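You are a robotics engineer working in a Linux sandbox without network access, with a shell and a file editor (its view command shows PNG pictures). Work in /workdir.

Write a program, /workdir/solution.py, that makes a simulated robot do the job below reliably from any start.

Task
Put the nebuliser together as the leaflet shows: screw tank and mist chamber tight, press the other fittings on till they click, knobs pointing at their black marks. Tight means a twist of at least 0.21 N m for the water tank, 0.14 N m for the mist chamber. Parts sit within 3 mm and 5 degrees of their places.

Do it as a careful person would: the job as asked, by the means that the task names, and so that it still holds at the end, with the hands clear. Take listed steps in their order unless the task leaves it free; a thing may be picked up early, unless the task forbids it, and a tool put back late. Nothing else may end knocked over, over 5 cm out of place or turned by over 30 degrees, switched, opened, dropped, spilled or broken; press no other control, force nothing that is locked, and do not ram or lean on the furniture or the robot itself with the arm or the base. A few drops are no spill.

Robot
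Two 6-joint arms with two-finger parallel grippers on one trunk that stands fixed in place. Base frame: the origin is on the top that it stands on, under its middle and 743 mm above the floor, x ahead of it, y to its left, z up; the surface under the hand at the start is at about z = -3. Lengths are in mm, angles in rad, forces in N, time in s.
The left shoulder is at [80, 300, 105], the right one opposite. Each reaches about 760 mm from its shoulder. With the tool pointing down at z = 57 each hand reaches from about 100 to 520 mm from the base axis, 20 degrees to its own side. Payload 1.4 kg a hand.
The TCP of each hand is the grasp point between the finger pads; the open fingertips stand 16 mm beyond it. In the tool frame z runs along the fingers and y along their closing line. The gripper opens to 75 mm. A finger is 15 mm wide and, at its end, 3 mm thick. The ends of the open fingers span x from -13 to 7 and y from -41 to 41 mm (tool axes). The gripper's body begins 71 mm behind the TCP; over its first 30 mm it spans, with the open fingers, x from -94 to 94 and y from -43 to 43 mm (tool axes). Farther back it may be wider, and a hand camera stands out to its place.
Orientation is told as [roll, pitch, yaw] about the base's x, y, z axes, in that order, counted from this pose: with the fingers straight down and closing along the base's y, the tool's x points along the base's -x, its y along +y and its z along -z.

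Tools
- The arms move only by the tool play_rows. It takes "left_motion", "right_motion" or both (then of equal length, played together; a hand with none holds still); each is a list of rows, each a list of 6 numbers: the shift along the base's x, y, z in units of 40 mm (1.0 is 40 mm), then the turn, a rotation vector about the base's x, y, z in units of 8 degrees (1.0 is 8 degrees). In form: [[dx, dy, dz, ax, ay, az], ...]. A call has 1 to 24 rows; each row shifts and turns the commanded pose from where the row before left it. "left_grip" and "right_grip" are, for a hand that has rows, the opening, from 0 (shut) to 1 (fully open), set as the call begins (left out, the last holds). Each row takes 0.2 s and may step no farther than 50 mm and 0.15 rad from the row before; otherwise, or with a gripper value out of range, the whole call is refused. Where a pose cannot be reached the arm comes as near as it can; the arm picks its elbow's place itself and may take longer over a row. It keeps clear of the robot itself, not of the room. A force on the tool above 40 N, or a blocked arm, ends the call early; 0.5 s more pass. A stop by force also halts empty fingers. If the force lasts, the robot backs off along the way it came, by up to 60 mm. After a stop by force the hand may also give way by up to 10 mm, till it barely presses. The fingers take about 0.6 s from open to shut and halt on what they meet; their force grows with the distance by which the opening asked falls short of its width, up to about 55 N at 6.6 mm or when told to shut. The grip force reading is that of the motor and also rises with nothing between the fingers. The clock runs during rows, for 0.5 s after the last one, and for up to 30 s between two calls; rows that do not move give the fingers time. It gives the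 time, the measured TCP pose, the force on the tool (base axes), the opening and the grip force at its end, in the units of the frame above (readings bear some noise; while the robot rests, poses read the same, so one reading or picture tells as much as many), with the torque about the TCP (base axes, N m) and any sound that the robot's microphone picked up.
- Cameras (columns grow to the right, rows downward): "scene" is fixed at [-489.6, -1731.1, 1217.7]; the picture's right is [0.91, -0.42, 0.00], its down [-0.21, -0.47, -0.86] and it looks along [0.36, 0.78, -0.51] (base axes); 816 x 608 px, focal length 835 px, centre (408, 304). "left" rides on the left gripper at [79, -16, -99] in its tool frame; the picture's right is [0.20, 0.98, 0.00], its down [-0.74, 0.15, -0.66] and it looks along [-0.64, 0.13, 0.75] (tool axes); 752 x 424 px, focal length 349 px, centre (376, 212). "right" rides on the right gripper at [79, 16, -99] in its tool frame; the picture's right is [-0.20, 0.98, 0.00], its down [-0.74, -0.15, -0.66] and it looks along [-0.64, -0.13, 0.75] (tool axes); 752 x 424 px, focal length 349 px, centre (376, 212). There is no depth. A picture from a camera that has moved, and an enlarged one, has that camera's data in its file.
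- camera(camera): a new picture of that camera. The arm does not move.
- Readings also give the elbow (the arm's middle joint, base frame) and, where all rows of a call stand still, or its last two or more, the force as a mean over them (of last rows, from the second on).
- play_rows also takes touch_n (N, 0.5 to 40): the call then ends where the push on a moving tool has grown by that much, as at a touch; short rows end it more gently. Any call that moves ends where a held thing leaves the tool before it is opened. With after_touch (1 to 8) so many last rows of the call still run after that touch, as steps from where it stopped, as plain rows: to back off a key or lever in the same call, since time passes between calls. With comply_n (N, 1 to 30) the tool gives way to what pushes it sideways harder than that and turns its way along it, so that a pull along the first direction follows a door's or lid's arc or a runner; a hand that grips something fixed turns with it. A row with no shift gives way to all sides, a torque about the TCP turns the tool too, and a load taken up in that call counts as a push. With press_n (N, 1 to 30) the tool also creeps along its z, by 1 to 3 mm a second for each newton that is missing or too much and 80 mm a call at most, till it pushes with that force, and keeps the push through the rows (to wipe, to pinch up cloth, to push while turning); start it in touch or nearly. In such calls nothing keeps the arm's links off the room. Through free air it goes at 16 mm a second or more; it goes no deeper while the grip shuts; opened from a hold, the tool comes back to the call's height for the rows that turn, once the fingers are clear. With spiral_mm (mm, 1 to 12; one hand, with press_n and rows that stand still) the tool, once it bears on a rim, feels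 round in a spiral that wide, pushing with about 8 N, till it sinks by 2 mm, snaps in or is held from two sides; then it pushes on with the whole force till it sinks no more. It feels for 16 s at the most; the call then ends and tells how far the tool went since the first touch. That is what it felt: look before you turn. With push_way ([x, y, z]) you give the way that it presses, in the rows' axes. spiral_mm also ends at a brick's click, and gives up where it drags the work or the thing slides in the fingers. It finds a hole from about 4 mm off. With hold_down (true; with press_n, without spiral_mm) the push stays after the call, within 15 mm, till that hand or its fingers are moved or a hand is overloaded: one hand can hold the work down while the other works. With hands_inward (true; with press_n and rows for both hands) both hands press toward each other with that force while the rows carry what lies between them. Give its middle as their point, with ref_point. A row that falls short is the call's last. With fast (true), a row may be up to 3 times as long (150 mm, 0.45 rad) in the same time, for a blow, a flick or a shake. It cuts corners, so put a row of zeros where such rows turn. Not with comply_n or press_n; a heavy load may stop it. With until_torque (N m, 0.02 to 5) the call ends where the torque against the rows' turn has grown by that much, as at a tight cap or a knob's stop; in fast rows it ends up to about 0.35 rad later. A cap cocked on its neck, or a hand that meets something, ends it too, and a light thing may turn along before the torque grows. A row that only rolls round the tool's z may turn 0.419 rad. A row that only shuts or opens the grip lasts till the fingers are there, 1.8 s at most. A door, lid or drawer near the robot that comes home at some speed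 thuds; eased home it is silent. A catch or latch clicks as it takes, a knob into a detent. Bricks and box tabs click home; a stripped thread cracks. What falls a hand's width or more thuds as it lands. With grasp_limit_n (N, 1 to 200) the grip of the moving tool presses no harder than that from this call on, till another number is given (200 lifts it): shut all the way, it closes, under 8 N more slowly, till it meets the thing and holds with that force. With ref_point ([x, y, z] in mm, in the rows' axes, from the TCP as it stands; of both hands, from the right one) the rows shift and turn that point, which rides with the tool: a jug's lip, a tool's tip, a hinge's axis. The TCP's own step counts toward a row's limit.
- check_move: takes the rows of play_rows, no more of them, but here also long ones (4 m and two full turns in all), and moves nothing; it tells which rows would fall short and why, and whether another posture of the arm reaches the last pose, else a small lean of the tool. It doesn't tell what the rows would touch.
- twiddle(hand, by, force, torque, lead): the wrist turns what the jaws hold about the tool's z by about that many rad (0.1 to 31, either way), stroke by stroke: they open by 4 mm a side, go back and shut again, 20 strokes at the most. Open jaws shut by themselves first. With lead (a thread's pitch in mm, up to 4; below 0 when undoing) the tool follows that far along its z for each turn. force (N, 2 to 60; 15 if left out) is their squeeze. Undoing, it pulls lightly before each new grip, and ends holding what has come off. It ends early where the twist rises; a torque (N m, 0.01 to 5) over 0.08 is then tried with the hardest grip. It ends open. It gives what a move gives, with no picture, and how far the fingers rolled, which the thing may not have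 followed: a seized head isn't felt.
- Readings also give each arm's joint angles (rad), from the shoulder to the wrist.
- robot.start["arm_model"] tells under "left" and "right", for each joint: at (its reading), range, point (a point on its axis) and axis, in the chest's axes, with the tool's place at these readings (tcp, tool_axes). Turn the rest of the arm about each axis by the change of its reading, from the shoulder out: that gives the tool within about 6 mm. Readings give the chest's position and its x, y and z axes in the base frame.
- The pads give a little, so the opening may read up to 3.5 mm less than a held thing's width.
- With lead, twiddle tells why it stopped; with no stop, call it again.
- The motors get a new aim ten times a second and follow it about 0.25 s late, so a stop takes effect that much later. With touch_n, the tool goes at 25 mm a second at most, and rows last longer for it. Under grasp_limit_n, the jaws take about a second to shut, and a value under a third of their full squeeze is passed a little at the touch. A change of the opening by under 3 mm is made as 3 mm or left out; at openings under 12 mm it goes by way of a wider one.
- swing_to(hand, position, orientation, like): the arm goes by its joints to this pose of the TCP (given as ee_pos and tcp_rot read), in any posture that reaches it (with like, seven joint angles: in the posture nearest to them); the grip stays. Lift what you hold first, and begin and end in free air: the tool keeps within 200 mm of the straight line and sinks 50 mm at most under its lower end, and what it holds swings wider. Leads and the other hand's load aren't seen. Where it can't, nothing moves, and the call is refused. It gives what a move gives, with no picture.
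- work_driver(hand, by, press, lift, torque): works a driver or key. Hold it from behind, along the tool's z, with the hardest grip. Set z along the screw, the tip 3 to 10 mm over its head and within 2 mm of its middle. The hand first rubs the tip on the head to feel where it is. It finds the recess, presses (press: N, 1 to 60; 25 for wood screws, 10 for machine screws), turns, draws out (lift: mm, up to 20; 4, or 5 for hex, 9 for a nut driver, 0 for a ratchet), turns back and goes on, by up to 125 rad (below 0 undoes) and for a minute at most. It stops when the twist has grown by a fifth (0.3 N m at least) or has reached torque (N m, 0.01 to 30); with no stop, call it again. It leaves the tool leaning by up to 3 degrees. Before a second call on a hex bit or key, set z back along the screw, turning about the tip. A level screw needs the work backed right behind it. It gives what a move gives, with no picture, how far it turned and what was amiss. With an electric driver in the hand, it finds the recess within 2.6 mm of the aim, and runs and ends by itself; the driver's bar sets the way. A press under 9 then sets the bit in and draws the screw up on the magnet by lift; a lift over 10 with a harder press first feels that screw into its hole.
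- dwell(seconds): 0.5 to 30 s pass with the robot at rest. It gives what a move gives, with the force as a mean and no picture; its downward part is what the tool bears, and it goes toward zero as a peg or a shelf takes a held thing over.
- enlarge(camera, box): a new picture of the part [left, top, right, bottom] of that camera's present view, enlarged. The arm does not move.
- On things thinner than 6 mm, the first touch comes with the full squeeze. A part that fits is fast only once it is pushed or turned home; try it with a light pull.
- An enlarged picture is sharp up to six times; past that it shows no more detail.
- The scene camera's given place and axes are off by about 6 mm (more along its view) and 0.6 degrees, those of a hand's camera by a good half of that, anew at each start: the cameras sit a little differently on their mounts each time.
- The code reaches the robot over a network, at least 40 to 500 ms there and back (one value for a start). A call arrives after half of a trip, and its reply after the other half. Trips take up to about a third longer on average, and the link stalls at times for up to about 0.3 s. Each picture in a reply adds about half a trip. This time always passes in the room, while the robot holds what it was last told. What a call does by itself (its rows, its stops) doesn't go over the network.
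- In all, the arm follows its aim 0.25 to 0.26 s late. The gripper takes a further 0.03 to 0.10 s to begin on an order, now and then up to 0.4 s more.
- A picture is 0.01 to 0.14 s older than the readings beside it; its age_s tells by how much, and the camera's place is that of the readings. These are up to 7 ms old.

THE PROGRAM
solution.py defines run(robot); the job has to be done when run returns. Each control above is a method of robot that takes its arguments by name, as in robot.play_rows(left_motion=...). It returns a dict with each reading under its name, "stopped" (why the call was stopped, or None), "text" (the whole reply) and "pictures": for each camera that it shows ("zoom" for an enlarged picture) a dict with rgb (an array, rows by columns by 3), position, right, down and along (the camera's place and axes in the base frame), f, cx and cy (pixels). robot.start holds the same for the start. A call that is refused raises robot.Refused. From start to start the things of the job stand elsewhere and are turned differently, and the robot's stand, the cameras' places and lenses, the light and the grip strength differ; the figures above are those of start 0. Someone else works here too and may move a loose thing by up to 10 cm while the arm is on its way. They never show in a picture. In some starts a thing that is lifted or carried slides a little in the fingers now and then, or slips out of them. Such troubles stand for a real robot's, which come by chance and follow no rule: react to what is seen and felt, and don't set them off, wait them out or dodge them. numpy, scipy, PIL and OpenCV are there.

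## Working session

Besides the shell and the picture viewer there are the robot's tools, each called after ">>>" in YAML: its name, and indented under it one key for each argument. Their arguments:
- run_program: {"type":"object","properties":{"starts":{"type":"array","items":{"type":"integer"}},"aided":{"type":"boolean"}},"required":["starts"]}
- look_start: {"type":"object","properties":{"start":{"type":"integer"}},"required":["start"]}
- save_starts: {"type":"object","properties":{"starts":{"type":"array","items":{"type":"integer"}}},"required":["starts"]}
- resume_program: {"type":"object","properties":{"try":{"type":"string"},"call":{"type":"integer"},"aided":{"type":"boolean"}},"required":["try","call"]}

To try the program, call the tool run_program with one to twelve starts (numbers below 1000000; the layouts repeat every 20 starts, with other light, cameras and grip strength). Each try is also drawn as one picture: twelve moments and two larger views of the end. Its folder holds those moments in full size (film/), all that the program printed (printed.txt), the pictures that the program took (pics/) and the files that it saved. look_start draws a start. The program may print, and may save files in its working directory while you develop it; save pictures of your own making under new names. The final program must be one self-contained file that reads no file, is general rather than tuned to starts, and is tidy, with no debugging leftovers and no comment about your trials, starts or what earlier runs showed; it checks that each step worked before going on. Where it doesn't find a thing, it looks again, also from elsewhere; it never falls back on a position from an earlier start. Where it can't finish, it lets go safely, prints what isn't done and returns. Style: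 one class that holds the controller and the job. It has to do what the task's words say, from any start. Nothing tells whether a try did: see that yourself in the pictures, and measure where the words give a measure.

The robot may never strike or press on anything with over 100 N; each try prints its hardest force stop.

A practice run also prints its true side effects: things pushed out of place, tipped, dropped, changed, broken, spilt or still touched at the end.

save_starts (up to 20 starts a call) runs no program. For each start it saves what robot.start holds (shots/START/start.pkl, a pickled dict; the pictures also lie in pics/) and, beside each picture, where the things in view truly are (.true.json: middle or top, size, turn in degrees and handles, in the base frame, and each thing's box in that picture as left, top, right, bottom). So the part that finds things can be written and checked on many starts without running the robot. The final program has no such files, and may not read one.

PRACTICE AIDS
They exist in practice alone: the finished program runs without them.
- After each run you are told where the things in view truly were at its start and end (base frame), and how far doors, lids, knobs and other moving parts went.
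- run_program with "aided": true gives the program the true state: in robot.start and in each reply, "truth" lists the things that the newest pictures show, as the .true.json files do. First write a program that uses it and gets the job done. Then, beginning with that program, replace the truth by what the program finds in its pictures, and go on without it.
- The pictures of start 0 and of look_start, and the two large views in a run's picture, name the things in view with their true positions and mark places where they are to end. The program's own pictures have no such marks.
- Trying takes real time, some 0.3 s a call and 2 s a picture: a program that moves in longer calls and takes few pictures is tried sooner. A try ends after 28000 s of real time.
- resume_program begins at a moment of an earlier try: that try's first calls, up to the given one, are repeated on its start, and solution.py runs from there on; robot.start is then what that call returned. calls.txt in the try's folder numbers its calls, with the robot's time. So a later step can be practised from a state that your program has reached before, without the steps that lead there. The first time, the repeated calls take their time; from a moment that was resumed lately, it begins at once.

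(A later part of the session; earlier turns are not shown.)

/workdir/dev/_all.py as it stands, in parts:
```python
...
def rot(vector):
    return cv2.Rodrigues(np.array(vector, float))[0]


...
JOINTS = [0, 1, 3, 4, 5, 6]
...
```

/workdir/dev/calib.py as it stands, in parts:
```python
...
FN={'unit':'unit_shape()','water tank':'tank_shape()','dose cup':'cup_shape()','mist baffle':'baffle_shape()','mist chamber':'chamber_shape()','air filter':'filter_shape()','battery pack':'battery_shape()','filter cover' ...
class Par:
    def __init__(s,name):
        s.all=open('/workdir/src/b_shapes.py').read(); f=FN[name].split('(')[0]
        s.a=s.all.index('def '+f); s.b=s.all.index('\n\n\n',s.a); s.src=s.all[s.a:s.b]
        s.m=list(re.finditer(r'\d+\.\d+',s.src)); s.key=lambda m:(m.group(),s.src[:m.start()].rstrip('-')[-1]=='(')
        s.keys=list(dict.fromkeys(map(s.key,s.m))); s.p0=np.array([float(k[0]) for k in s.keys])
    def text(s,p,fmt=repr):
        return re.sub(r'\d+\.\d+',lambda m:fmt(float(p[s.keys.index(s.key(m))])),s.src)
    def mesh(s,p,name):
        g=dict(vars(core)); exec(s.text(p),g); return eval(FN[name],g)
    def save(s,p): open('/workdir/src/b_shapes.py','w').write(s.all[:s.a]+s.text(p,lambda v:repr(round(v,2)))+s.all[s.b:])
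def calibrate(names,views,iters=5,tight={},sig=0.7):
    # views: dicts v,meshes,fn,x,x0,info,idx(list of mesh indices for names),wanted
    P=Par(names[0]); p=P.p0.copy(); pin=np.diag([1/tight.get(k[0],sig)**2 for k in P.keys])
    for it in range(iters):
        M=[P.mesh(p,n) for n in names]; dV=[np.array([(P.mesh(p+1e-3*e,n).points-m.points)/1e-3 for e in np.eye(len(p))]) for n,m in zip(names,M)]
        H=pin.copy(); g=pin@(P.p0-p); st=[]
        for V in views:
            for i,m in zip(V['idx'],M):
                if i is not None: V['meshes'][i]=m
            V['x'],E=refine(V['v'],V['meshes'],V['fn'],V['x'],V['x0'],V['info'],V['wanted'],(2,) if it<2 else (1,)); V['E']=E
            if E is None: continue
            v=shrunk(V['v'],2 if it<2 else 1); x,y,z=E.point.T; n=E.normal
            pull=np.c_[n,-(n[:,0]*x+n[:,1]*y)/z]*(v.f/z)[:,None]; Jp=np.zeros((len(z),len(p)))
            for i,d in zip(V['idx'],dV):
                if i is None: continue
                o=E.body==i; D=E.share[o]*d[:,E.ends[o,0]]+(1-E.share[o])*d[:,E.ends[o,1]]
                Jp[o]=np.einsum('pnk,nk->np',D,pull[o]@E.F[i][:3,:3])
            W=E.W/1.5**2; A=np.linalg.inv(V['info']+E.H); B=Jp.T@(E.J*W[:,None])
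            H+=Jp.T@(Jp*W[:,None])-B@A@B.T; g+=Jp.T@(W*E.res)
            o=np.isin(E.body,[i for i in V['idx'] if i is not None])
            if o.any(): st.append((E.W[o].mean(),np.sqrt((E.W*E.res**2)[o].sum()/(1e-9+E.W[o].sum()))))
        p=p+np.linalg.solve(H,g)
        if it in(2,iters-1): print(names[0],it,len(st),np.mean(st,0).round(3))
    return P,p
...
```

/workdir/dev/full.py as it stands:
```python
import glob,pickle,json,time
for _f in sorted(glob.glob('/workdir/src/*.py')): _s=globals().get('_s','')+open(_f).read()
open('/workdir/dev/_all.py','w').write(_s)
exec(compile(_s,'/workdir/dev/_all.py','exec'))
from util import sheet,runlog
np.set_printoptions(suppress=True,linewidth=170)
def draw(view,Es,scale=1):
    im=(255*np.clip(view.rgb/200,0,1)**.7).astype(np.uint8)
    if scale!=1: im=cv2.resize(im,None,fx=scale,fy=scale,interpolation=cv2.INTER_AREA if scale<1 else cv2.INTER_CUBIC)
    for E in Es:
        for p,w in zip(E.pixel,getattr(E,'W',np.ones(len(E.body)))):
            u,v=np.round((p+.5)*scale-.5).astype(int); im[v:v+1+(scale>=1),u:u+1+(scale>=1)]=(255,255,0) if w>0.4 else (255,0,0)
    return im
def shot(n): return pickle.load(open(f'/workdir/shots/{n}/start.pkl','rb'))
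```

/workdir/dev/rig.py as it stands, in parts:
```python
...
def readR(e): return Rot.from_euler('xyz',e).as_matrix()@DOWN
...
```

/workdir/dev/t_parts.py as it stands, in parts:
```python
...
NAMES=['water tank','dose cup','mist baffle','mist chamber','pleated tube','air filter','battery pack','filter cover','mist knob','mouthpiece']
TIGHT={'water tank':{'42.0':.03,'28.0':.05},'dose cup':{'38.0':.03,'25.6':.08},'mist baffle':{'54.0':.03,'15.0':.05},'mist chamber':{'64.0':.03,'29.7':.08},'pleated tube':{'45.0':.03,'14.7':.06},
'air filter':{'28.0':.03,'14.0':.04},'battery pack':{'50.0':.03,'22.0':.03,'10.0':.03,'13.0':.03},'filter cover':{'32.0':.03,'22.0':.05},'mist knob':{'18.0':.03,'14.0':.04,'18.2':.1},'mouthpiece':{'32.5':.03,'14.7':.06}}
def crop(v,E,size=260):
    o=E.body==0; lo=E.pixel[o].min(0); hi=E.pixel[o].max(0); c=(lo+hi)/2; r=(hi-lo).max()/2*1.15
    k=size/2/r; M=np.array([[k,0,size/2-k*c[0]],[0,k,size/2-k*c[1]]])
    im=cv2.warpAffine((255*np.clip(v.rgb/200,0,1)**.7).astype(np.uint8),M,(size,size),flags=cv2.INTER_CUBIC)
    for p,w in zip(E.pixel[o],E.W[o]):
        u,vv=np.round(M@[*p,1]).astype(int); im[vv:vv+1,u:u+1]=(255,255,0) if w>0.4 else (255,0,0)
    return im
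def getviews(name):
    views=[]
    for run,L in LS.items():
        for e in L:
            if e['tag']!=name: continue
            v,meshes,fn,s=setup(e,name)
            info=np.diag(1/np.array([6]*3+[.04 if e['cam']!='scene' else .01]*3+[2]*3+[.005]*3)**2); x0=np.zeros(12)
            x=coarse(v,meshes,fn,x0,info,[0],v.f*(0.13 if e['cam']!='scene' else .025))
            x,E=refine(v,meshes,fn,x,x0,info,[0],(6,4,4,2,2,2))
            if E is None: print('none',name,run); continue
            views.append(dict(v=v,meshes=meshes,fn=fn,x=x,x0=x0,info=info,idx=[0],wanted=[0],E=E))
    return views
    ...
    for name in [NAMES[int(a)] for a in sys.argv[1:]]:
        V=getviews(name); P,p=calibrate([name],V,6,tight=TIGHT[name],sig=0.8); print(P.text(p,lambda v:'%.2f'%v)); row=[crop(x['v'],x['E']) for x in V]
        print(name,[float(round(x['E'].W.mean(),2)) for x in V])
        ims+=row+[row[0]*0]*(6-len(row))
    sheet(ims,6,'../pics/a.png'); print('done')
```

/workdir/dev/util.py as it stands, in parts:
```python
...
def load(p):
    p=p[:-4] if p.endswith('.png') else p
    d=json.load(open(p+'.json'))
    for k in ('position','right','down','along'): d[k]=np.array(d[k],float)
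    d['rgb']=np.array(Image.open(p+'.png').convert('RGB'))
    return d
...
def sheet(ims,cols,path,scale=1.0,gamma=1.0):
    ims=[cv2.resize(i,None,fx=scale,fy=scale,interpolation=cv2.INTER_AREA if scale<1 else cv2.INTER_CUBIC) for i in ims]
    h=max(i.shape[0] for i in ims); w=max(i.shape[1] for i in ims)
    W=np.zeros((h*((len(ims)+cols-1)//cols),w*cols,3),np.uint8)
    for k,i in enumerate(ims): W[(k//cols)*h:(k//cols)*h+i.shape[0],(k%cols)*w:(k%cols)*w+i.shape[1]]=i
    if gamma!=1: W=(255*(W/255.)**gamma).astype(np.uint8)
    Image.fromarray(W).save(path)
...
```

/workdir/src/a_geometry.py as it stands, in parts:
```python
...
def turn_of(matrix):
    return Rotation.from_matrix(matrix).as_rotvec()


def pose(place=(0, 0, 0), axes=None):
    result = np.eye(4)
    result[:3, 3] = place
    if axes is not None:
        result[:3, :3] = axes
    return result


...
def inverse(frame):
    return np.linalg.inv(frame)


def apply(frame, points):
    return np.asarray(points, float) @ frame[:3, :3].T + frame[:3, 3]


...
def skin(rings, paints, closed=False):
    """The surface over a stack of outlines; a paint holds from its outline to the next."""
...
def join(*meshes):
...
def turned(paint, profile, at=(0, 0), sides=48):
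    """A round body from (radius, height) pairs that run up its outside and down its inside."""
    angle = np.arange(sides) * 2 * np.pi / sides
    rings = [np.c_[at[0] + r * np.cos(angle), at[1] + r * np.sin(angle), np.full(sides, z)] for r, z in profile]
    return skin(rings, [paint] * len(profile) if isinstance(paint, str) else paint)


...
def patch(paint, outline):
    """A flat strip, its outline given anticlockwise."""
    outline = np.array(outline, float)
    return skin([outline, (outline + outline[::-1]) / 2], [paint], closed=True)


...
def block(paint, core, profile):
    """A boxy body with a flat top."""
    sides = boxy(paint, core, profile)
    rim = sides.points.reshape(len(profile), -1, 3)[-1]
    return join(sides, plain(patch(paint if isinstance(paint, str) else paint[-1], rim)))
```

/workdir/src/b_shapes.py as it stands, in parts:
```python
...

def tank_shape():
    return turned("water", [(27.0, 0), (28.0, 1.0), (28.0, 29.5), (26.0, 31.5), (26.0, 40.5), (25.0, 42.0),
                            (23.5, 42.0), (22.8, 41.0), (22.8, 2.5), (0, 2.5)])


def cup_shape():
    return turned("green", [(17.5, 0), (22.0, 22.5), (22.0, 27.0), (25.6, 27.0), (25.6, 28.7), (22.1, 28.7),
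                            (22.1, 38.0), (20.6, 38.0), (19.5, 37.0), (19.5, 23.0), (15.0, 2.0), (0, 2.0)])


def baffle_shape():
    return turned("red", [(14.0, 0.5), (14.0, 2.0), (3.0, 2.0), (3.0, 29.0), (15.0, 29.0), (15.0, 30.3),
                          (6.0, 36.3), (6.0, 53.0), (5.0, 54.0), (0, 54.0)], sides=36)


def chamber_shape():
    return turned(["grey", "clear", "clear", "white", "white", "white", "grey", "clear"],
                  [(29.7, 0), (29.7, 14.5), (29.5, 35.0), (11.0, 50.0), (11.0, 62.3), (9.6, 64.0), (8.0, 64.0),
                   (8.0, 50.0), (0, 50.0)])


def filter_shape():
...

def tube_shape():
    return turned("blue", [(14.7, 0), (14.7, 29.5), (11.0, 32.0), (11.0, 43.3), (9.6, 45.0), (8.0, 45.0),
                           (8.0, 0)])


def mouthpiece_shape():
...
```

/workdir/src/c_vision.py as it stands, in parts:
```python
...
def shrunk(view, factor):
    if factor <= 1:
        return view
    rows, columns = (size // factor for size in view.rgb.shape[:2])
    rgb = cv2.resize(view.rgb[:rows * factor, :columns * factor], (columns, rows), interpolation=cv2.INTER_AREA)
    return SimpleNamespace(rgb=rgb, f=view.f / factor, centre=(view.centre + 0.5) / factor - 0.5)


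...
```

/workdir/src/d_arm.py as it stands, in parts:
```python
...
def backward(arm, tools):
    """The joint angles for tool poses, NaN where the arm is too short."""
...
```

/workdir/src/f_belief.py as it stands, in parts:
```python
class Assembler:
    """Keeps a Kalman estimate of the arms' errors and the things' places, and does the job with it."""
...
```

View /workdir/pics/a.png

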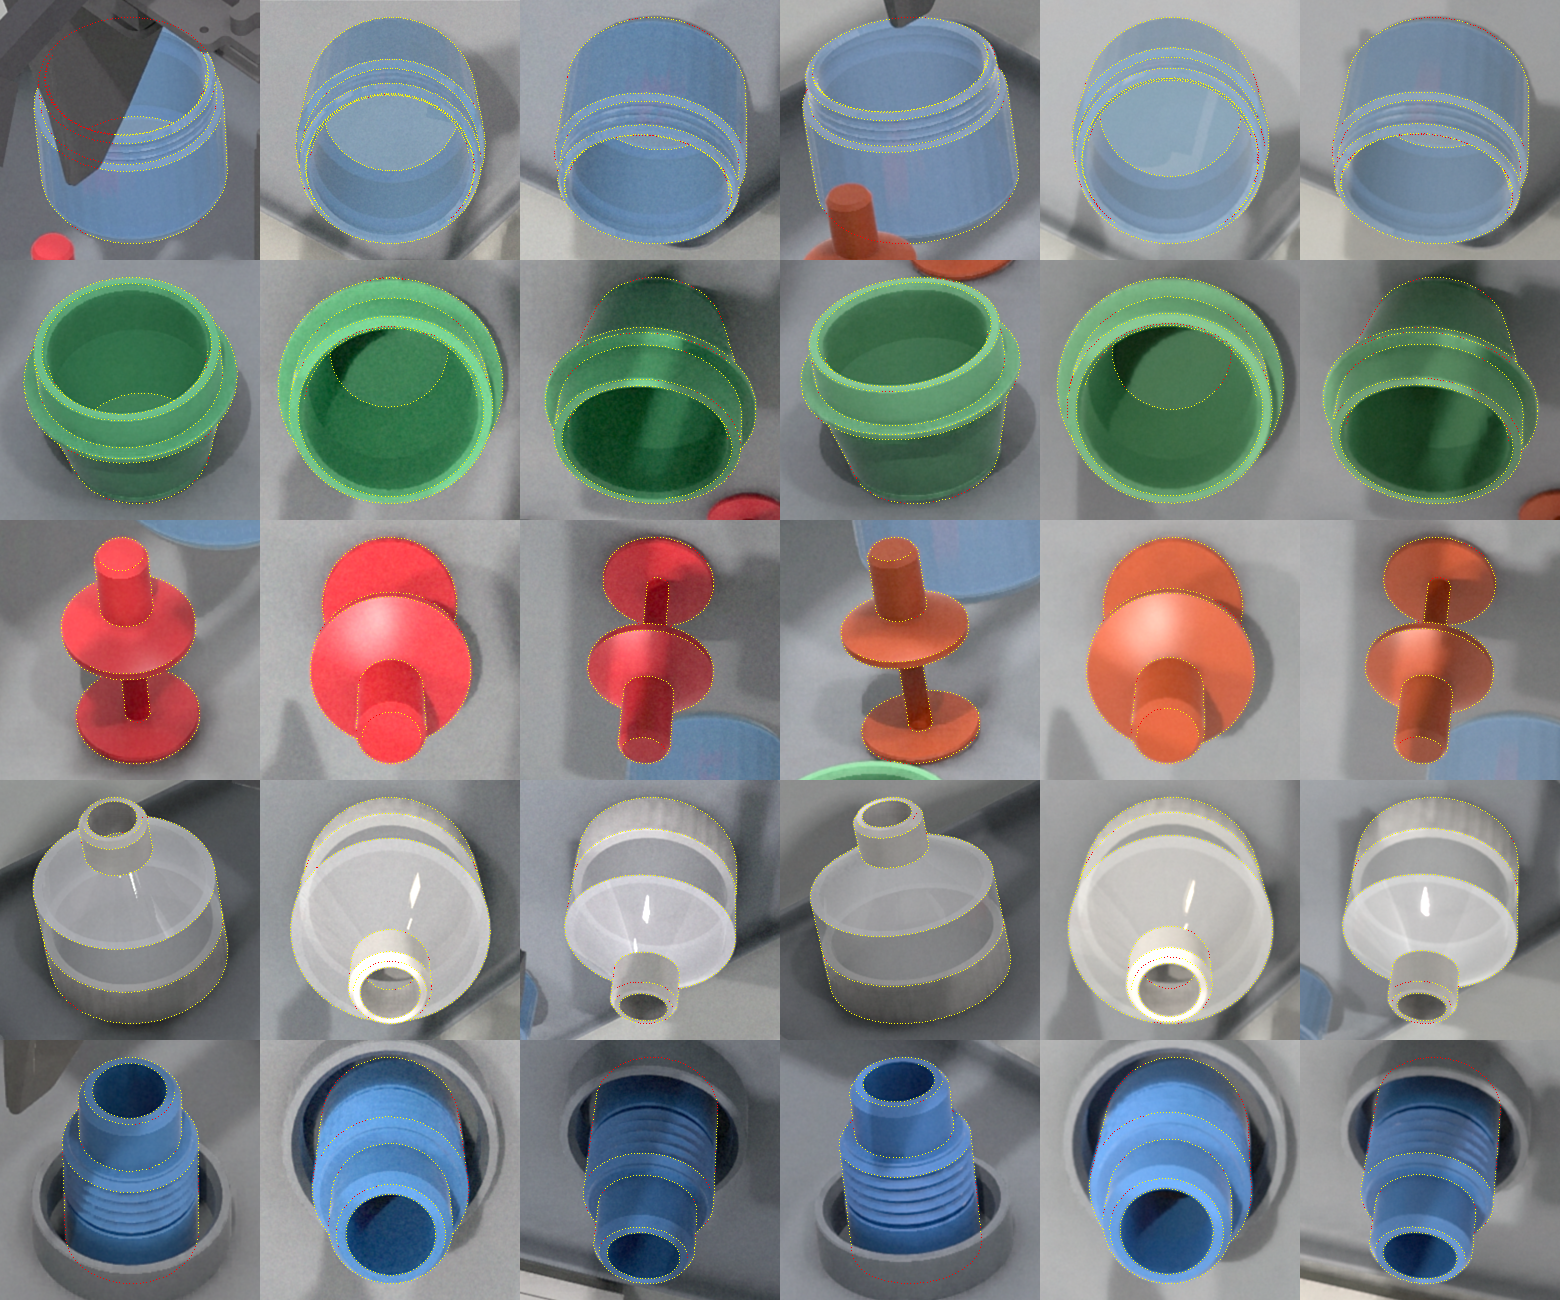

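```bash
cd /workdir/dev && python - <<'E'
import re
p='/workdir/src/b_shapes.py'; s=open(p).read()
def rep(name,new):
    global s
    a=s.index('def '+name); b=s.index('\n\n\n',a); s=s[:a]+new.strip('\n')+s[b:]
rep('tank_shape','''
def tank_shape():
    return turned("water", [(26.3, 0), (28.0, 2.0), (28.0, 32.0), (25.9, 32.0), (25.9, 42.0), (23.7, 42.0),
                            (22.9, 40.5), (22.9, 3.0), (0, 3.0)])
''')
rep('cup_shape','''
def cup_shape():
    return turned("green", [(17.25, 0), (22.25, 22.0), (22.25, 26.0), (25.7, 26.0), (25.7, 28.0), (22.25, 28.0),
                            (22.25, 38.0), (20.25, 38.0), (19.2, 36.1), (19.2, 22.0), (14.5, 3.0), (0, 3.0)])
''')
rep('baffle_shape','''
def baffle_shape():
    return turned("red", [(14.1, 1.0), (14.1, 2.55), (2.85, 2.55), (2.85, 29.9), (15.0, 29.9), (15.0, 31.9),
                          (5.95, 37.3), (5.95, 52.45), (5.0, 54.0), (0, 54.0)], sides=36)
''')
rep('chamber_shape','''
def chamber_shape():
    return turned(["grey", "clear", "clear", "white", "white", "white", "grey", "clear"],
                  [(29.8, 0), (29.8, 15.3), (29.75, 35.65), (11.05, 49.9), (11.05, 61.8), (9.65, 64.0), (7.9, 64.0),
                   (7.9, 49.9), (0, 49.9)])
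''')
rep('tube_shape','''
def tube_shape():
    return turned("blue", [(14.7, 0), (14.7, 29.3), (11.05, 32.0), (11.05, 42.7), (9.6, 45.0), (7.9, 45.0),
                           (7.9, 0)])
''')
open(p,'w').write(s)
E
sed -i "s/'25.6':.08/'25.7':.05/" t_parts.py; python t_parts.py 0 1 | grep -v '^water\|^dose'; python t_parts.py 5 6 7 8 9
```

```text
def tank_shape():
    return turned("water", [(24.84, 0), (28.08, 4.50), (28.08, 33.27), (25.78, 33.27), (25.78, 41.98), (23.11, 41.98),
                            (22.88, 41.09), (22.88, 4.56), (0, 4.56)])
def cup_shape():
    return turned("green", [(17.28, 0), (22.26, 20.96), (22.26, 26.30), (25.73, 26.30), (25.73, 27.76), (22.26, 27.76),
                            (22.26, 37.99), (20.27, 37.99), (19.14, 35.94), (19.14, 20.96), (14.96, 3.10), (0, 3.10)])
done
air filter 2 4 [0.78  0.287]
air filter 5 4 [0.794 0.246]
def filter_shape():
    return turned("yellow", [(12.64, 0), (14.00, 2.08), (14.00, 25.64), (12.51, 28.00), (0, 28.00)])
air filter [0.81, 0.79, 0.76, 0.81]
battery pack 2 6 [0.434 0.536]
battery pack 5 6 [0.448 0.419]
def battery_shape():
    label = [(-20.00, -13.00, 21.03), (20.00, -13.00, 21.03), (20.00, -13.00, 40.73), (-20.00, -13.00, 40.73)]
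    return join(block("black", (22.01, 9.96), [(3, 0.66), (3, 47.88), (1.54, 50.00)]),
                patch("label", np.array(label) - [0, 1e-1, 0]))
battery pack [0.25, 0.53, 0.65, 0.19, 0.49, 0.58]
filter cover 2 6 [0.488 0.524]
filter cover 5 6 [0.491 0.502]
def cover_shape():
    rings = [(r, 32.00) for r in (20.82, 15.19, 13.46, 10.07, 8.36, 5.07, 3.33, 0)]
    return turned(["grey"] * 2 + ["grey", "black"] * 4, [(22.00, 0), (22.00, 29.47)] + rings)
filter cover [0.79, 0.19, 0.2, 0.78, 0.81, 0.17]
mist knob 2 4 [0.576 0.356]
mist knob 5 4 [0.583 0.332]
def knob_shape(paint):
    pointer = [(-1.20, 3.00, 18.20), (1.20, 3.00, 18.20), (1.20, 12.54, 18.20), (-1.20, 12.54, 18.20)]
    return join(turned(paint, [(14.00, 0), (14.00, 15.39), (12.48, 17.99), (0, 17.99)]), patch("white", pointer))
mist knob [0.7, 0.7, 0.26, 0.68]
mouthpiece 2 6 [0.469 0.631]
mouthpiece 5 6 [0.497 0.589]
def mouthpiece_shape():
    angle = np.arange(24) * np.pi / 12
    ovals = [np.c_[a * np.cos(angle), np.full(24, -y), z + b * np.sin(angle)]
             for a, b, y, z in ((9.77, 6.99, 8, 21.96), (12.88, 4.99, 35.83, 24.89), (12.11, 3.86, 35.83, 24.89),
                                (0, 0, 35.83, 24.89))]
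    return join(turned("white", [(14.70, 0), (14.70, 27.67), (11.01, 32.50), (0, 32.50)]),
                skin(ovals, ["white", "white", "black"]))
mouthpiece [0.38, 0.58, 0.51, 0.4, 0.56, 0.54]
done
```

View /workdir/pics/a.png

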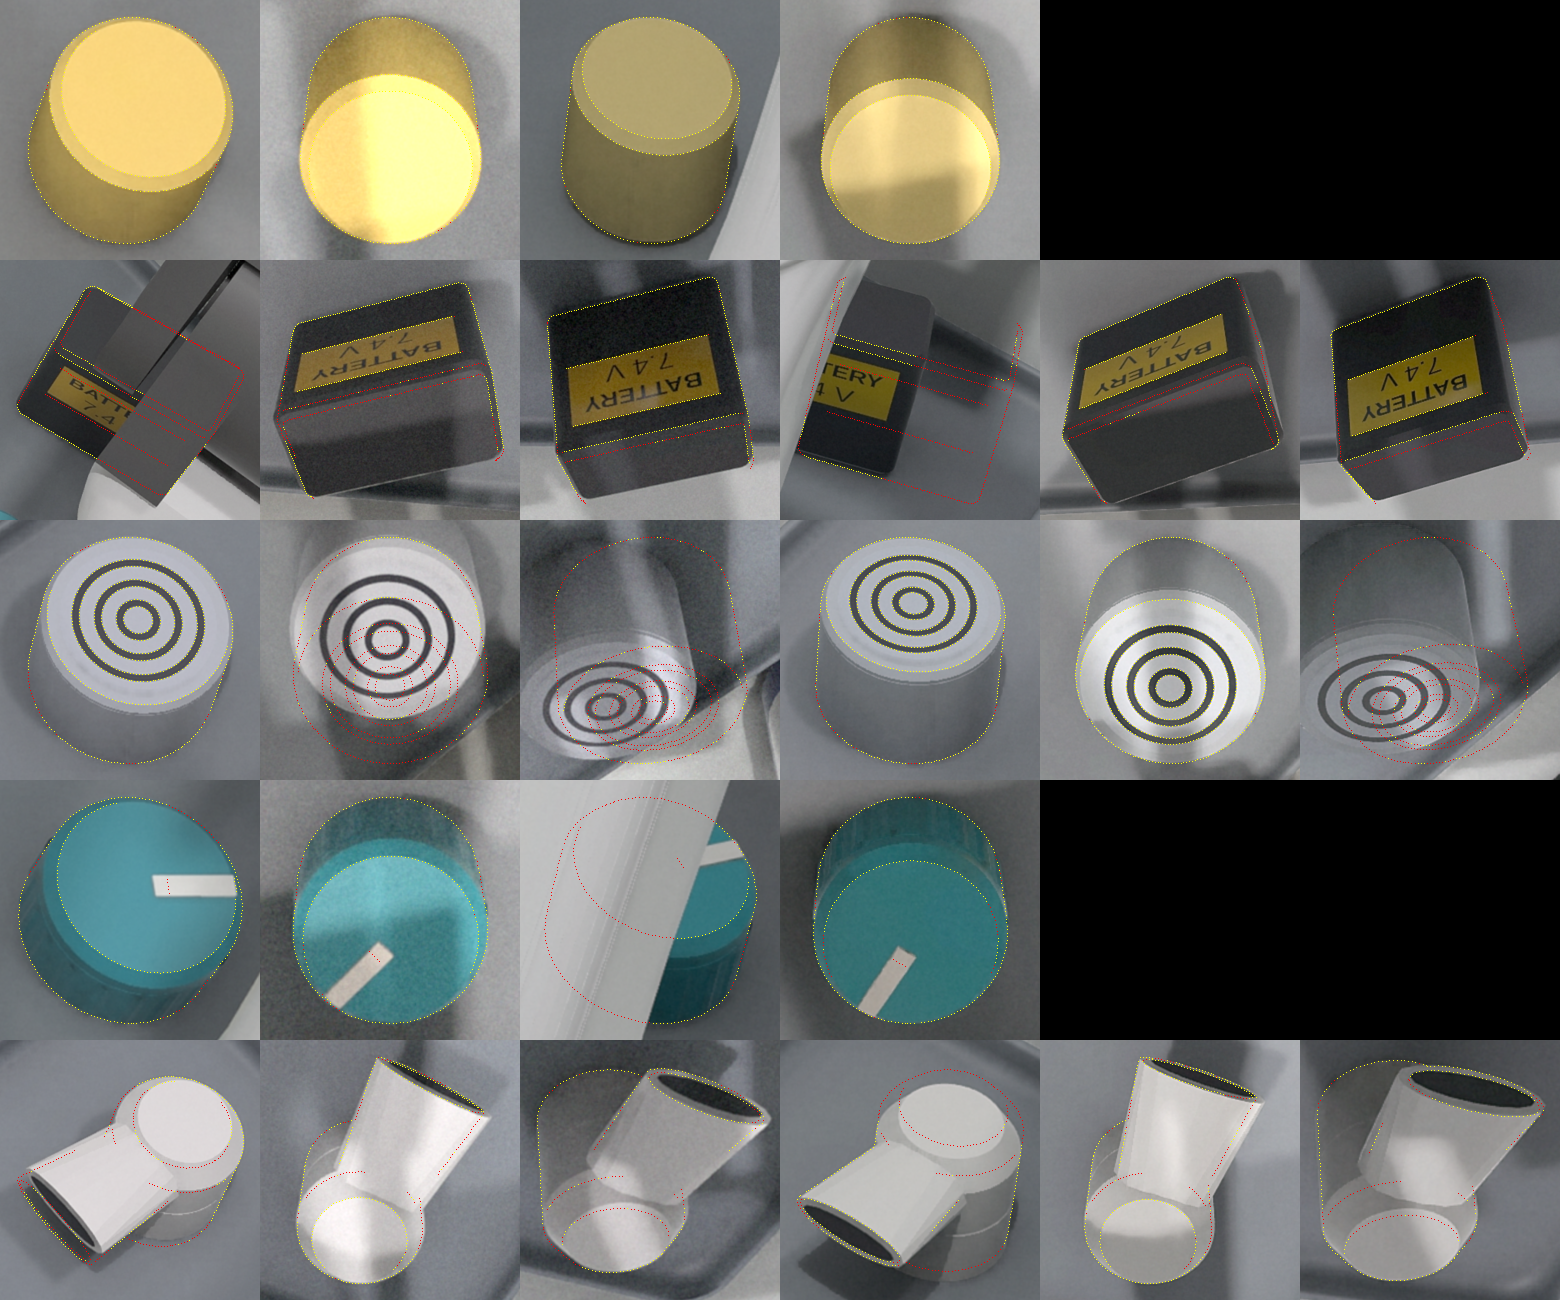

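```bash
cd /workdir/dev && cat > rep.py <<'E'
import re
def rep(p,name,new):
    """replace a top-level def or a method by name"""
    p='/workdir/src/'+p; s=open(p).read()
    m=re.search(r'^( *)def '+name+r'\(',s,re.M); a=m.start(); ind=len(m.group(1))
    e=re.compile(r'\n+(?= {0,%d}\S)|\n*\Z'%ind).search(s,m.end())
    open(p,'w').write(s[:a]+new.strip('\n')+s[e.start():])
def sub(p,old,new,count=1):
    p='/workdir/src/'+p; s=open(p).read(); assert s.count(old)==count,(old,s.count(old)); open(p,'w').write(s.replace(old,new))
E
python - <<'E'
from rep import *
f='b_shapes.py'
rep(f,'tank_shape','''
def tank_shape():
    return turned("water", [(26, 0), (28.05, 2), (28.05, 32), (25.85, 32), (25.85, 42), (23.7, 42),
                            (22.9, 40.5), (22.9, 3.0), (0, 3.0)])
''')
rep(f,'cup_shape','''
def cup_shape():
    return turned("green", [(17.28, 0), (22.26, 20.96), (22.26, 26.3), (25.7, 26.3), (25.7, 27.76), (22.26, 27.76),
                            (22.26, 38), (20.27, 38), (19.14, 35.94), (19.14, 20.96), (14.96, 3.1), (0, 3.1)])
''')
rep(f,'filter_shape','''
def filter_shape():
    return turned("yellow", [(12.6, 0), (14, 2.2), (14, 25.64), (12.5, 28), (0, 28)])
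''')
rep(f,'battery_shape','''
def battery_shape():
    label = [(-20, -13, 21.0), (20, -13, 21.0), (20, -13, 40.8), (-20, -13, 40.8)]
    return join(block("black", (22.0, 10.0), [(1.4, 0), (3.0, 2.0), (3.0, 47.9), (1.5, 50), (0, 50)]),
                patch("label", np.array(label) - [0, 1e-1, 0]))
''')
rep(f,'cover_shape','''
def cover_shape():
    rings = [(r, 32) for r in (20.7, 15.1, 13.45, 10.07, 8.38, 5.07, 3.35, 0)]
    return turned(["grey"] * 2 + ["grey", "black"] * 4, [(22, 0), (22, 29.5)] + rings)
''')
rep(f,'knob_shape','''
def knob_shape(paint):
    pointer = [(-1.3, 1.0, 18.2), (1.3, 1.0, 18.2), (1.3, 12.5, 18.2), (-1.3, 12.5, 18.2)]
    return join(turned(paint, [(14, 0), (14, 15.4), (12.48, 18), (0, 18)]), patch("white", pointer))
''')
rep(f,'mouthpiece_shape','''
def mouthpiece_shape():
    angle = np.arange(24) * np.pi / 12
    spout = pose([0, 0, 19.0], rot([-0.25, 0, 0]))
    ovals = [apply(spout, np.c_[a * np.cos(angle), np.full(24, -y), b * np.sin(angle)])
             for a, b, y in ((9.6, 7.2, 8), (12.9, 5.0, 35.6), (11.4, 3.6, 35.6), (0, 0, 35.6))]
    return join(turned("white", [(14.7, 0), (14.7, 26.0), (10.0, 31.0), (0, 31.0)]),
                skin(ovals, ["white", "white", "black"]))
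''')
s=open('t_parts.py').read()
s=s.replace("'mouthpiece':{'32.5':.03,'14.7':.06}","'mouthpiece':{'0.25':.08,'14.7':.06,'19.0':3,'26.0':2,'31.0':2}").replace("'22.0':.03,'10.0':.03","'22.0':.5,'10.0':.5")
s=s.replace("            if E is None: print('none',name,run); continue\n","            if E is None or (e['cam']=='scene' and name=='battery pack'): continue\n")
s=s.replace("V,6,tight","V,9,tight")
open('t_parts.py','w').write(s)
s=open('calib.py').read()
s=s.replace("(2,) if it<2 else (1,))","(LV[min(it,len(LV)-1)],))").replace("shrunk(V['v'],2 if it<2 else 1)","shrunk(V['v'],LV[min(it,len(LV)-1)])").replace("class Par:","LV=[4,4,3,2,2,1]\nclass Par:")
open('calib.py','w').write(s)
E
python t_parts.py 0 6 8 9
```

```text
water tank 2 6 [0.723 0.374]
water tank 8 6 [0.528 0.611]
def tank_shape():
    return turned("water", [(26, 0), (28.46, 2), (28.46, 32), (26.11, 32), (26.11, 42), (24.06, 42),
                            (23.42, 38.72), (23.42, 3.44), (0, 3.44)])
water tank [0.39, 0.6, 0.58, 0.53, 0.59, 0.48]
battery pack 2 4 [0.686 0.501]
battery pack 8 4 [0.628 0.371]
def battery_shape():
    label = [(-20, -13, 22.71), (20, -13, 22.71), (20, -13, 43.85), (-20, -13, 43.85)]
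    return join(block("black", (23.18, 11.23), [(1.54, 0), (1.79, 2.21), (1.79, 48.46), (0.02, 50), (0, 50)]),
                patch("label", np.array(label) - [0, 1e-1, 0]))
battery pack [0.63, 0.64, 0.57, 0.67]
mist knob 2 4 [0.658 0.307]
mist knob 8 4 [0.594 0.336]
def knob_shape(paint):
    pointer = [(-1.30, 1.01, 18.20), (1.30, 1.01, 18.20), (1.30, 12.52, 18.20), (-1.30, 12.52, 18.20)]
    return join(turned(paint, [(14, 0), (14, 15.36), (12.48, 18), (0, 18)]), patch("white", pointer))
mist knob [0.72, 0.71, 0.26, 0.69]
mouthpiece 2 6 [0.724 0.388]
mouthpiece 8 6 [0.736 0.422]
def mouthpiece_shape():
    angle = np.arange(24) * np.pi / 12
    spout = pose([0, 0, 20.98], rot([-0.17, 0, 0]))
    ovals = [apply(spout, np.c_[a * np.cos(angle), np.full(24, -y), b * np.sin(angle)])
             for a, b, y in ((11.05, 8.15, 8), (13.11, 2.47, 36.21), (10.94, 2.56, 36.21), (0, 0, 36.21))]
    return join(turned("white", [(14.68, 0), (14.68, 25.56), (10.66, 31.52), (0, 31.52)]),
                skin(ovals, ["white", "white", "black"]))
mouthpiece [0.73, 0.76, 0.71, 0.74, 0.74, 0.73]
done
```

View /workdir/pics/a.png

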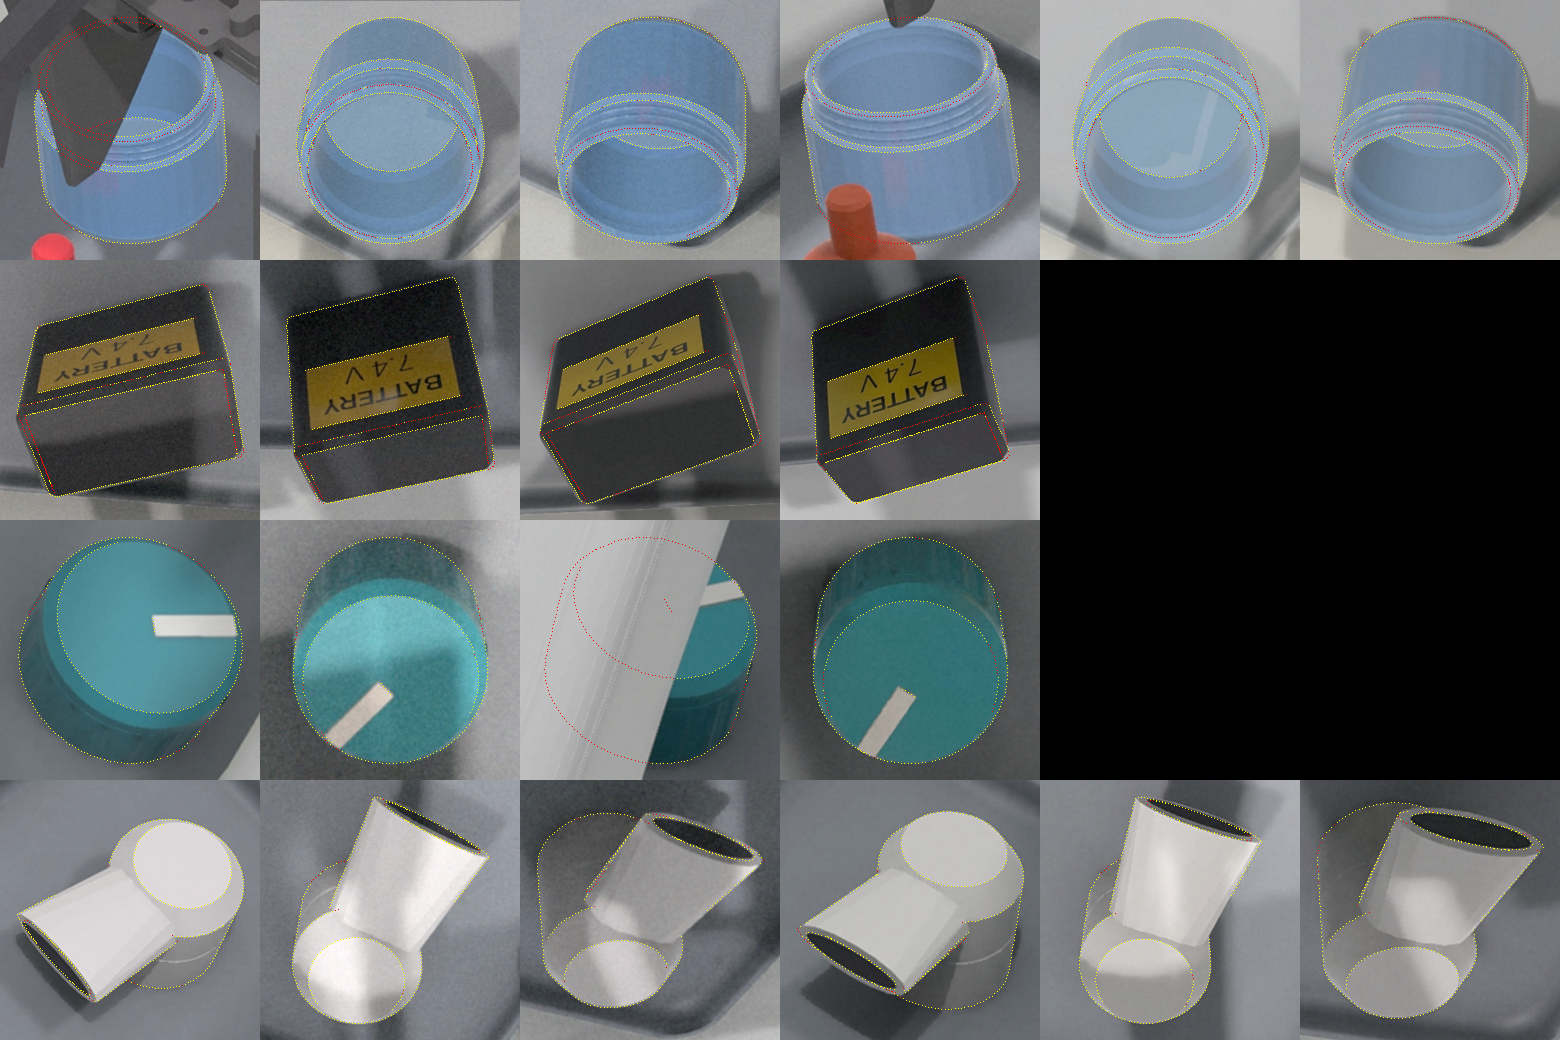

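```bash
cd /workdir/dev && python - <<'E'
from rep import *
f='b_shapes.py'
rep(f,'tank_shape','''
def tank_shape():
    return turned("water", [(26.5, 0), (28.0, 2.4), (28.0, 32.0), (25.9, 32.0), (25.9, 42), (22.9, 42),
                            (22.9, 3.0), (0, 3.0)])
''')
rep(f,'battery_shape','''
def battery_shape():
    label = [(-20, -13, 22.7), (20, -13, 22.7), (20, -13, 43.8), (-20, -13, 43.8)]
    return join(block("black", (22.5, 10.5), [(1.3, 0), (2.5, 2), (2.5, 48.4), (0.8, 50), (0, 50)]),
                patch("label", np.array(label) - [0, 1e-1, 0]))
''')
rep(f,'mouthpiece_shape','''
def mouthpiece_shape():
    angle = np.arange(24) * np.pi / 12
    spout = pose([0, 0, 21.0], rot([-0.17, 0, 0]))
    ovals = [apply(spout, np.c_[a * np.cos(angle), np.full(24, -y), b * np.sin(angle)])
             for a, b, y in ((10.5, 8.15, 8), (13.1, 4.4, 36.2), (11.2, 2.8, 36.2), (0, 0, 36.2))]
    return join(turned("white", [(14.7, 0), (14.7, 25.6), (10.66, 31.5), (0, 31.5)]),
                skin(ovals, ["white", "white", "black"]))
''')
s=open('calib.py').read()
s=s.replace("LV=[4,4,3,2,2,1]","LV=[2,2,1]")
open('calib.py','w').write(s)
s=open('t_parts.py').read()
s=s.replace("'0.25':.08","'0.17':.08").replace("size=260","size=420").replace("ims+=row+[row[0]*0]*(6-len(row))","ims+=row[2:]").replace("sheet(ims,6","sheet(ims,4")
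open('t_parts.py','w').write(s)
E
python t_parts.py 0 9
```

```text
water tank 2 6 [0.612 0.586]
water tank 8 6 [0.637 0.545]
def tank_shape():
    return turned("water", [(24.39, 0), (28.08, 4.91), (28.08, 33.39), (25.84, 33.39), (25.84, 42), (22.72, 42),
                            (22.72, 5.22), (0, 5.22)])
water tank [0.48, 0.72, 0.68, 0.6, 0.7, 0.65]
mouthpiece 2 6 [0.701 0.35 ]
mouthpiece 8 6 [0.724 0.37 ]
def mouthpiece_shape():
    angle = np.arange(24) * np.pi / 12
    spout = pose([0, 0, 20.83], rot([-0.18, 0, 0]))
    ovals = [apply(spout, np.c_[a * np.cos(angle), np.full(24, -y), b * np.sin(angle)])
             for a, b, y in ((10.98, 8.87, 8), (13.03, 3.59, 36.15), (11.21, 2.57, 36.15), (0, 0, 36.15))]
    return join(turned("white", [(14.68, 0), (14.68, 25.61), (10.68, 31.60), (0, 31.60)]),
                skin(ovals, ["white", "white", "black"]))
mouthpiece [0.74, 0.71, 0.7, 0.73, 0.73, 0.73]
done
```

View /workdir/pics/a.png

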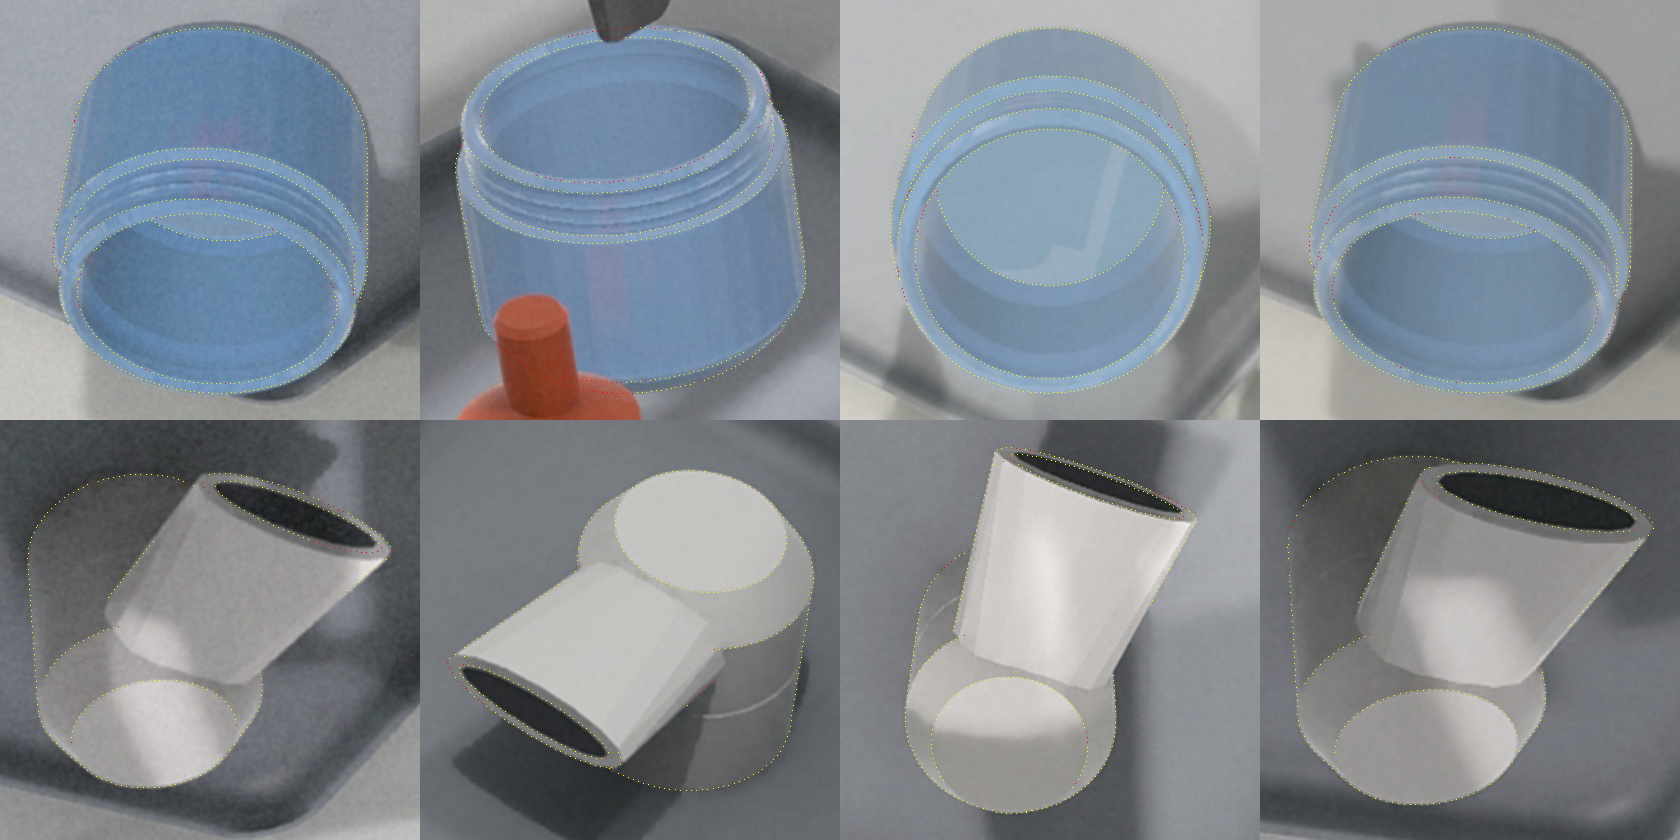

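```bash
cd /workdir/dev && python - <<'E'
from rep import *
f='b_shapes.py'
rep(f,'tank_shape','''
def tank_shape():
    return turned("water", [(26, 0), (28.06, 3.1), (28.06, 31.9), (25.9, 32.1), (25.9, 40.8), (24.2, 41.7),
                            (22.9, 40.8), (22.9, 3.5), (0, 3.5)])
''')
rep(f,'mouthpiece_shape','''
def mouthpiece_shape():
    angle = np.arange(24) * np.pi / 12
    spout = pose([0, 0, 20.83], rot([-0.18, 0, 0]))
    ovals = [apply(spout, np.c_[a * np.cos(angle), np.full(24, -y), b * np.sin(angle)])
             for a, b, y in ((10.98, 8.6, 8), (13.03, 3.9, 36.15), (11.2, 2.57, 36.15), (0, 0, 36.15))]
    return join(turned("white", [(14.7, 0), (14.7, 25.6), (10.68, 31.6), (0, 31.6)]),
                skin(ovals, ["white", "white", "black"]))
''')
E
head -c 900 ../runs/008_start17/calls.txt; echo; head -c 700 ../runs/006_start2/calls.txt; echo; cat ../solution.py; python - <<'E'
from full import *
from rig import readR
st=shot(2); A=Assembler(SimpleNamespace(start=st)); print({k:v for k,v in st['pictures']['left'].items() if k!='rgb'}); print(st['arm_model']['left'])
L=pickle.load(open('/workdir/runs/006_start2/log.pkl','rb'))
D=[];D2=[]
for e in L:
    h=e['cam']
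    if h=='scene': continue
    a=A.arms[h]; o=e['o']; T=pose(o[h+'_ee_pos'],readR(o[h+'_tcp_rot'])); q=np.array(o[h+'_joint angles'])[JOINTS]
    P=e['P']; told=pose(P['position'],Rotation.from_matrix(np.array([P['right'],P['down'],P['along']]).T).as_matrix())
    D.append(backward(a,T)-q); d=inverse(T)@told@inverse(a.mount); D2.append(np.r_[d[:3,3],1000*turn_of(d[:3,:3])])
print((1000*np.mean(D,0)).round(2),(1000*np.std(D,0)).round(2)); print(np.mean(D2,0).round(2),np.std(D2,0).round(2),np.abs(D2).max(0).round(2))
E
```

```text
1 1.6 s swing_to
2 1.7 s enlarge
3 3.3 s swing_to
4 3.4 s enlarge
5 5.5 s swing_to
6 5.6 s enlarge
7 7.4 s swing_to
8 7.5 s enlarge

1 0.1 s enlarge
2 0.3 s enlarge
3 0.5 s enlarge
4 0.8 s enlarge
5 1.0 s enlarge
6 1.2 s enlarge
7 1.4 s enlarge
8 1.6 s enlarge
9 1.9 s enlarge
10 2.1 s enlarge
11 2.3 s enlarge
12 2.5 s enlarge
13 4.0 s play_rows
14 4.2 s enlarge
15 5.7 s play_rows
16 5.8 s enlarge
17 7.7 s play_rows
18 7.9 s enlarge
19 9.4 s play_rows
20 9.5 s enlarge
21 11.4 s play_rows
22 11.6 s enlarge
23 12.9 s play_rows
24 13.0 s enlarge
25 14.5 s play_rows
26 14.7 s enlarge
27 16.2 s play_rows
28 16.3 s enlarge
29 18.6 s play_rows
30 18.7 s enlarge
31 20.3 s play_rows
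32 20.4 s enlarge
33 21.7 s play_rows
34 26.1 s play_rows
35 26.2 s enlarge
36 29.9 s play_rows
37 30.1 s enlarge
38 32.8 s play_rows
39 32.9 s enlarge
import sys; sys.path.insert(0,'/workdir/dev')
from rig import *
def run(robot):
    g=Rig(robot); S=robot.start['pictures']['scene']
    h='right'; rng=np.random.default_rng(0)
    for name in ('side','side2','front','back'):
        best=(0.05,None,None)
        for i in range(400):
            p=rng.uniform([250,-450,230],[420,-120,330]); v=unit(p-S['position']); z=unit(np.cross(v,rng.normal(size=3)))
            if z[2]>0.2: continue
            R=np.array({'side':[np.cross(v,z),v,z],'side2':[np.cross(-v,z),-v,z],'front':[v,np.cross(z,v),z],'back':[-v,np.cross(z,-v),z]}[name]).T
            m=g.k[h].margin(p,R)
            if m>best[0]: best=(m,p,R)
        m,p,R=best; print(name,m)
        if p is not None:
            try: g.o=robot.swing_to(hand=h,position=list(p),orientation=list(Rot.from_matrix(R@DOWN).as_euler('xyz')))
            except robot.Refused as e: print(e); continue
            pp,RR=g.pose(h)
            g.pic('scene',boxof(S,[pp-RR[:,2]*60],150*S['f']/np.linalg.norm(pp-S['position'])),name)
{'position': array([317.9, 277.7, 215.1]), 'right': array([-0.2077,  0.9782, -0.0073]), 'down': array([0.7524, 0.1645, 0.6378]), 'along': array([ 0.6251,  0.127 , -0.7702]), 'f': 349.2, 'cx': 376.0, 'cy': 212.0, 'age_s': 0.039}
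{'at': [0.00873, 0.4379, 0.0, 1.33221, 1.39399, 1.5584, 0.01344], 'range': [[-2.58309, 3.01942], [-1.53589, 2.05949], [0.0, 0.0], [0.03491, 3.05433], [-1.53589, 1.53589], [0.03491, 3.10669], [-2.05949, 2.05949]], 'point': [[60.0, 300.0, -40.9], [80.0, 299.8, 0.0], [80.0, 299.8, 0.0], [191.9, 298.8, 239.1], [444.0, 296.6, 249.5], [481.8, 296.3, 174.6], [441.5, 296.2, 140.2]], 'axis': [[0.0, 0.0, -1.0], [0.0088, 1.0, 0.0], [0.0, 0.0, 0.0], [0.0088, 1.0, 0.0], [0.0088, 1.0, 0.0], [0.9997, -0.0088, -0.0224], [0.0225, 0.0122, 0.9997]], 'slides': [False, False, False, False, False, False, False], 'tcp': [394.6, 294.4, 10.2], 'tool_axes': [[-0.9997, -0.0046, 0.0226], [-0.0048, 0.9999, -0.0121], [-0.0225, -0.0122, -0.9997]]}
[-0.31  0.42 -0.18 -0.43 -0.14 -0.44] [0.92 0.87 1.12 1.07 0.91 1.16]
[ 0.15  0.09 -0.08  0.05 -0.25  0.03] [0.3  0.27 0.16 0.72 0.91 1.2 ] [1.   0.84 0.43 1.94 2.38 4.61]
```

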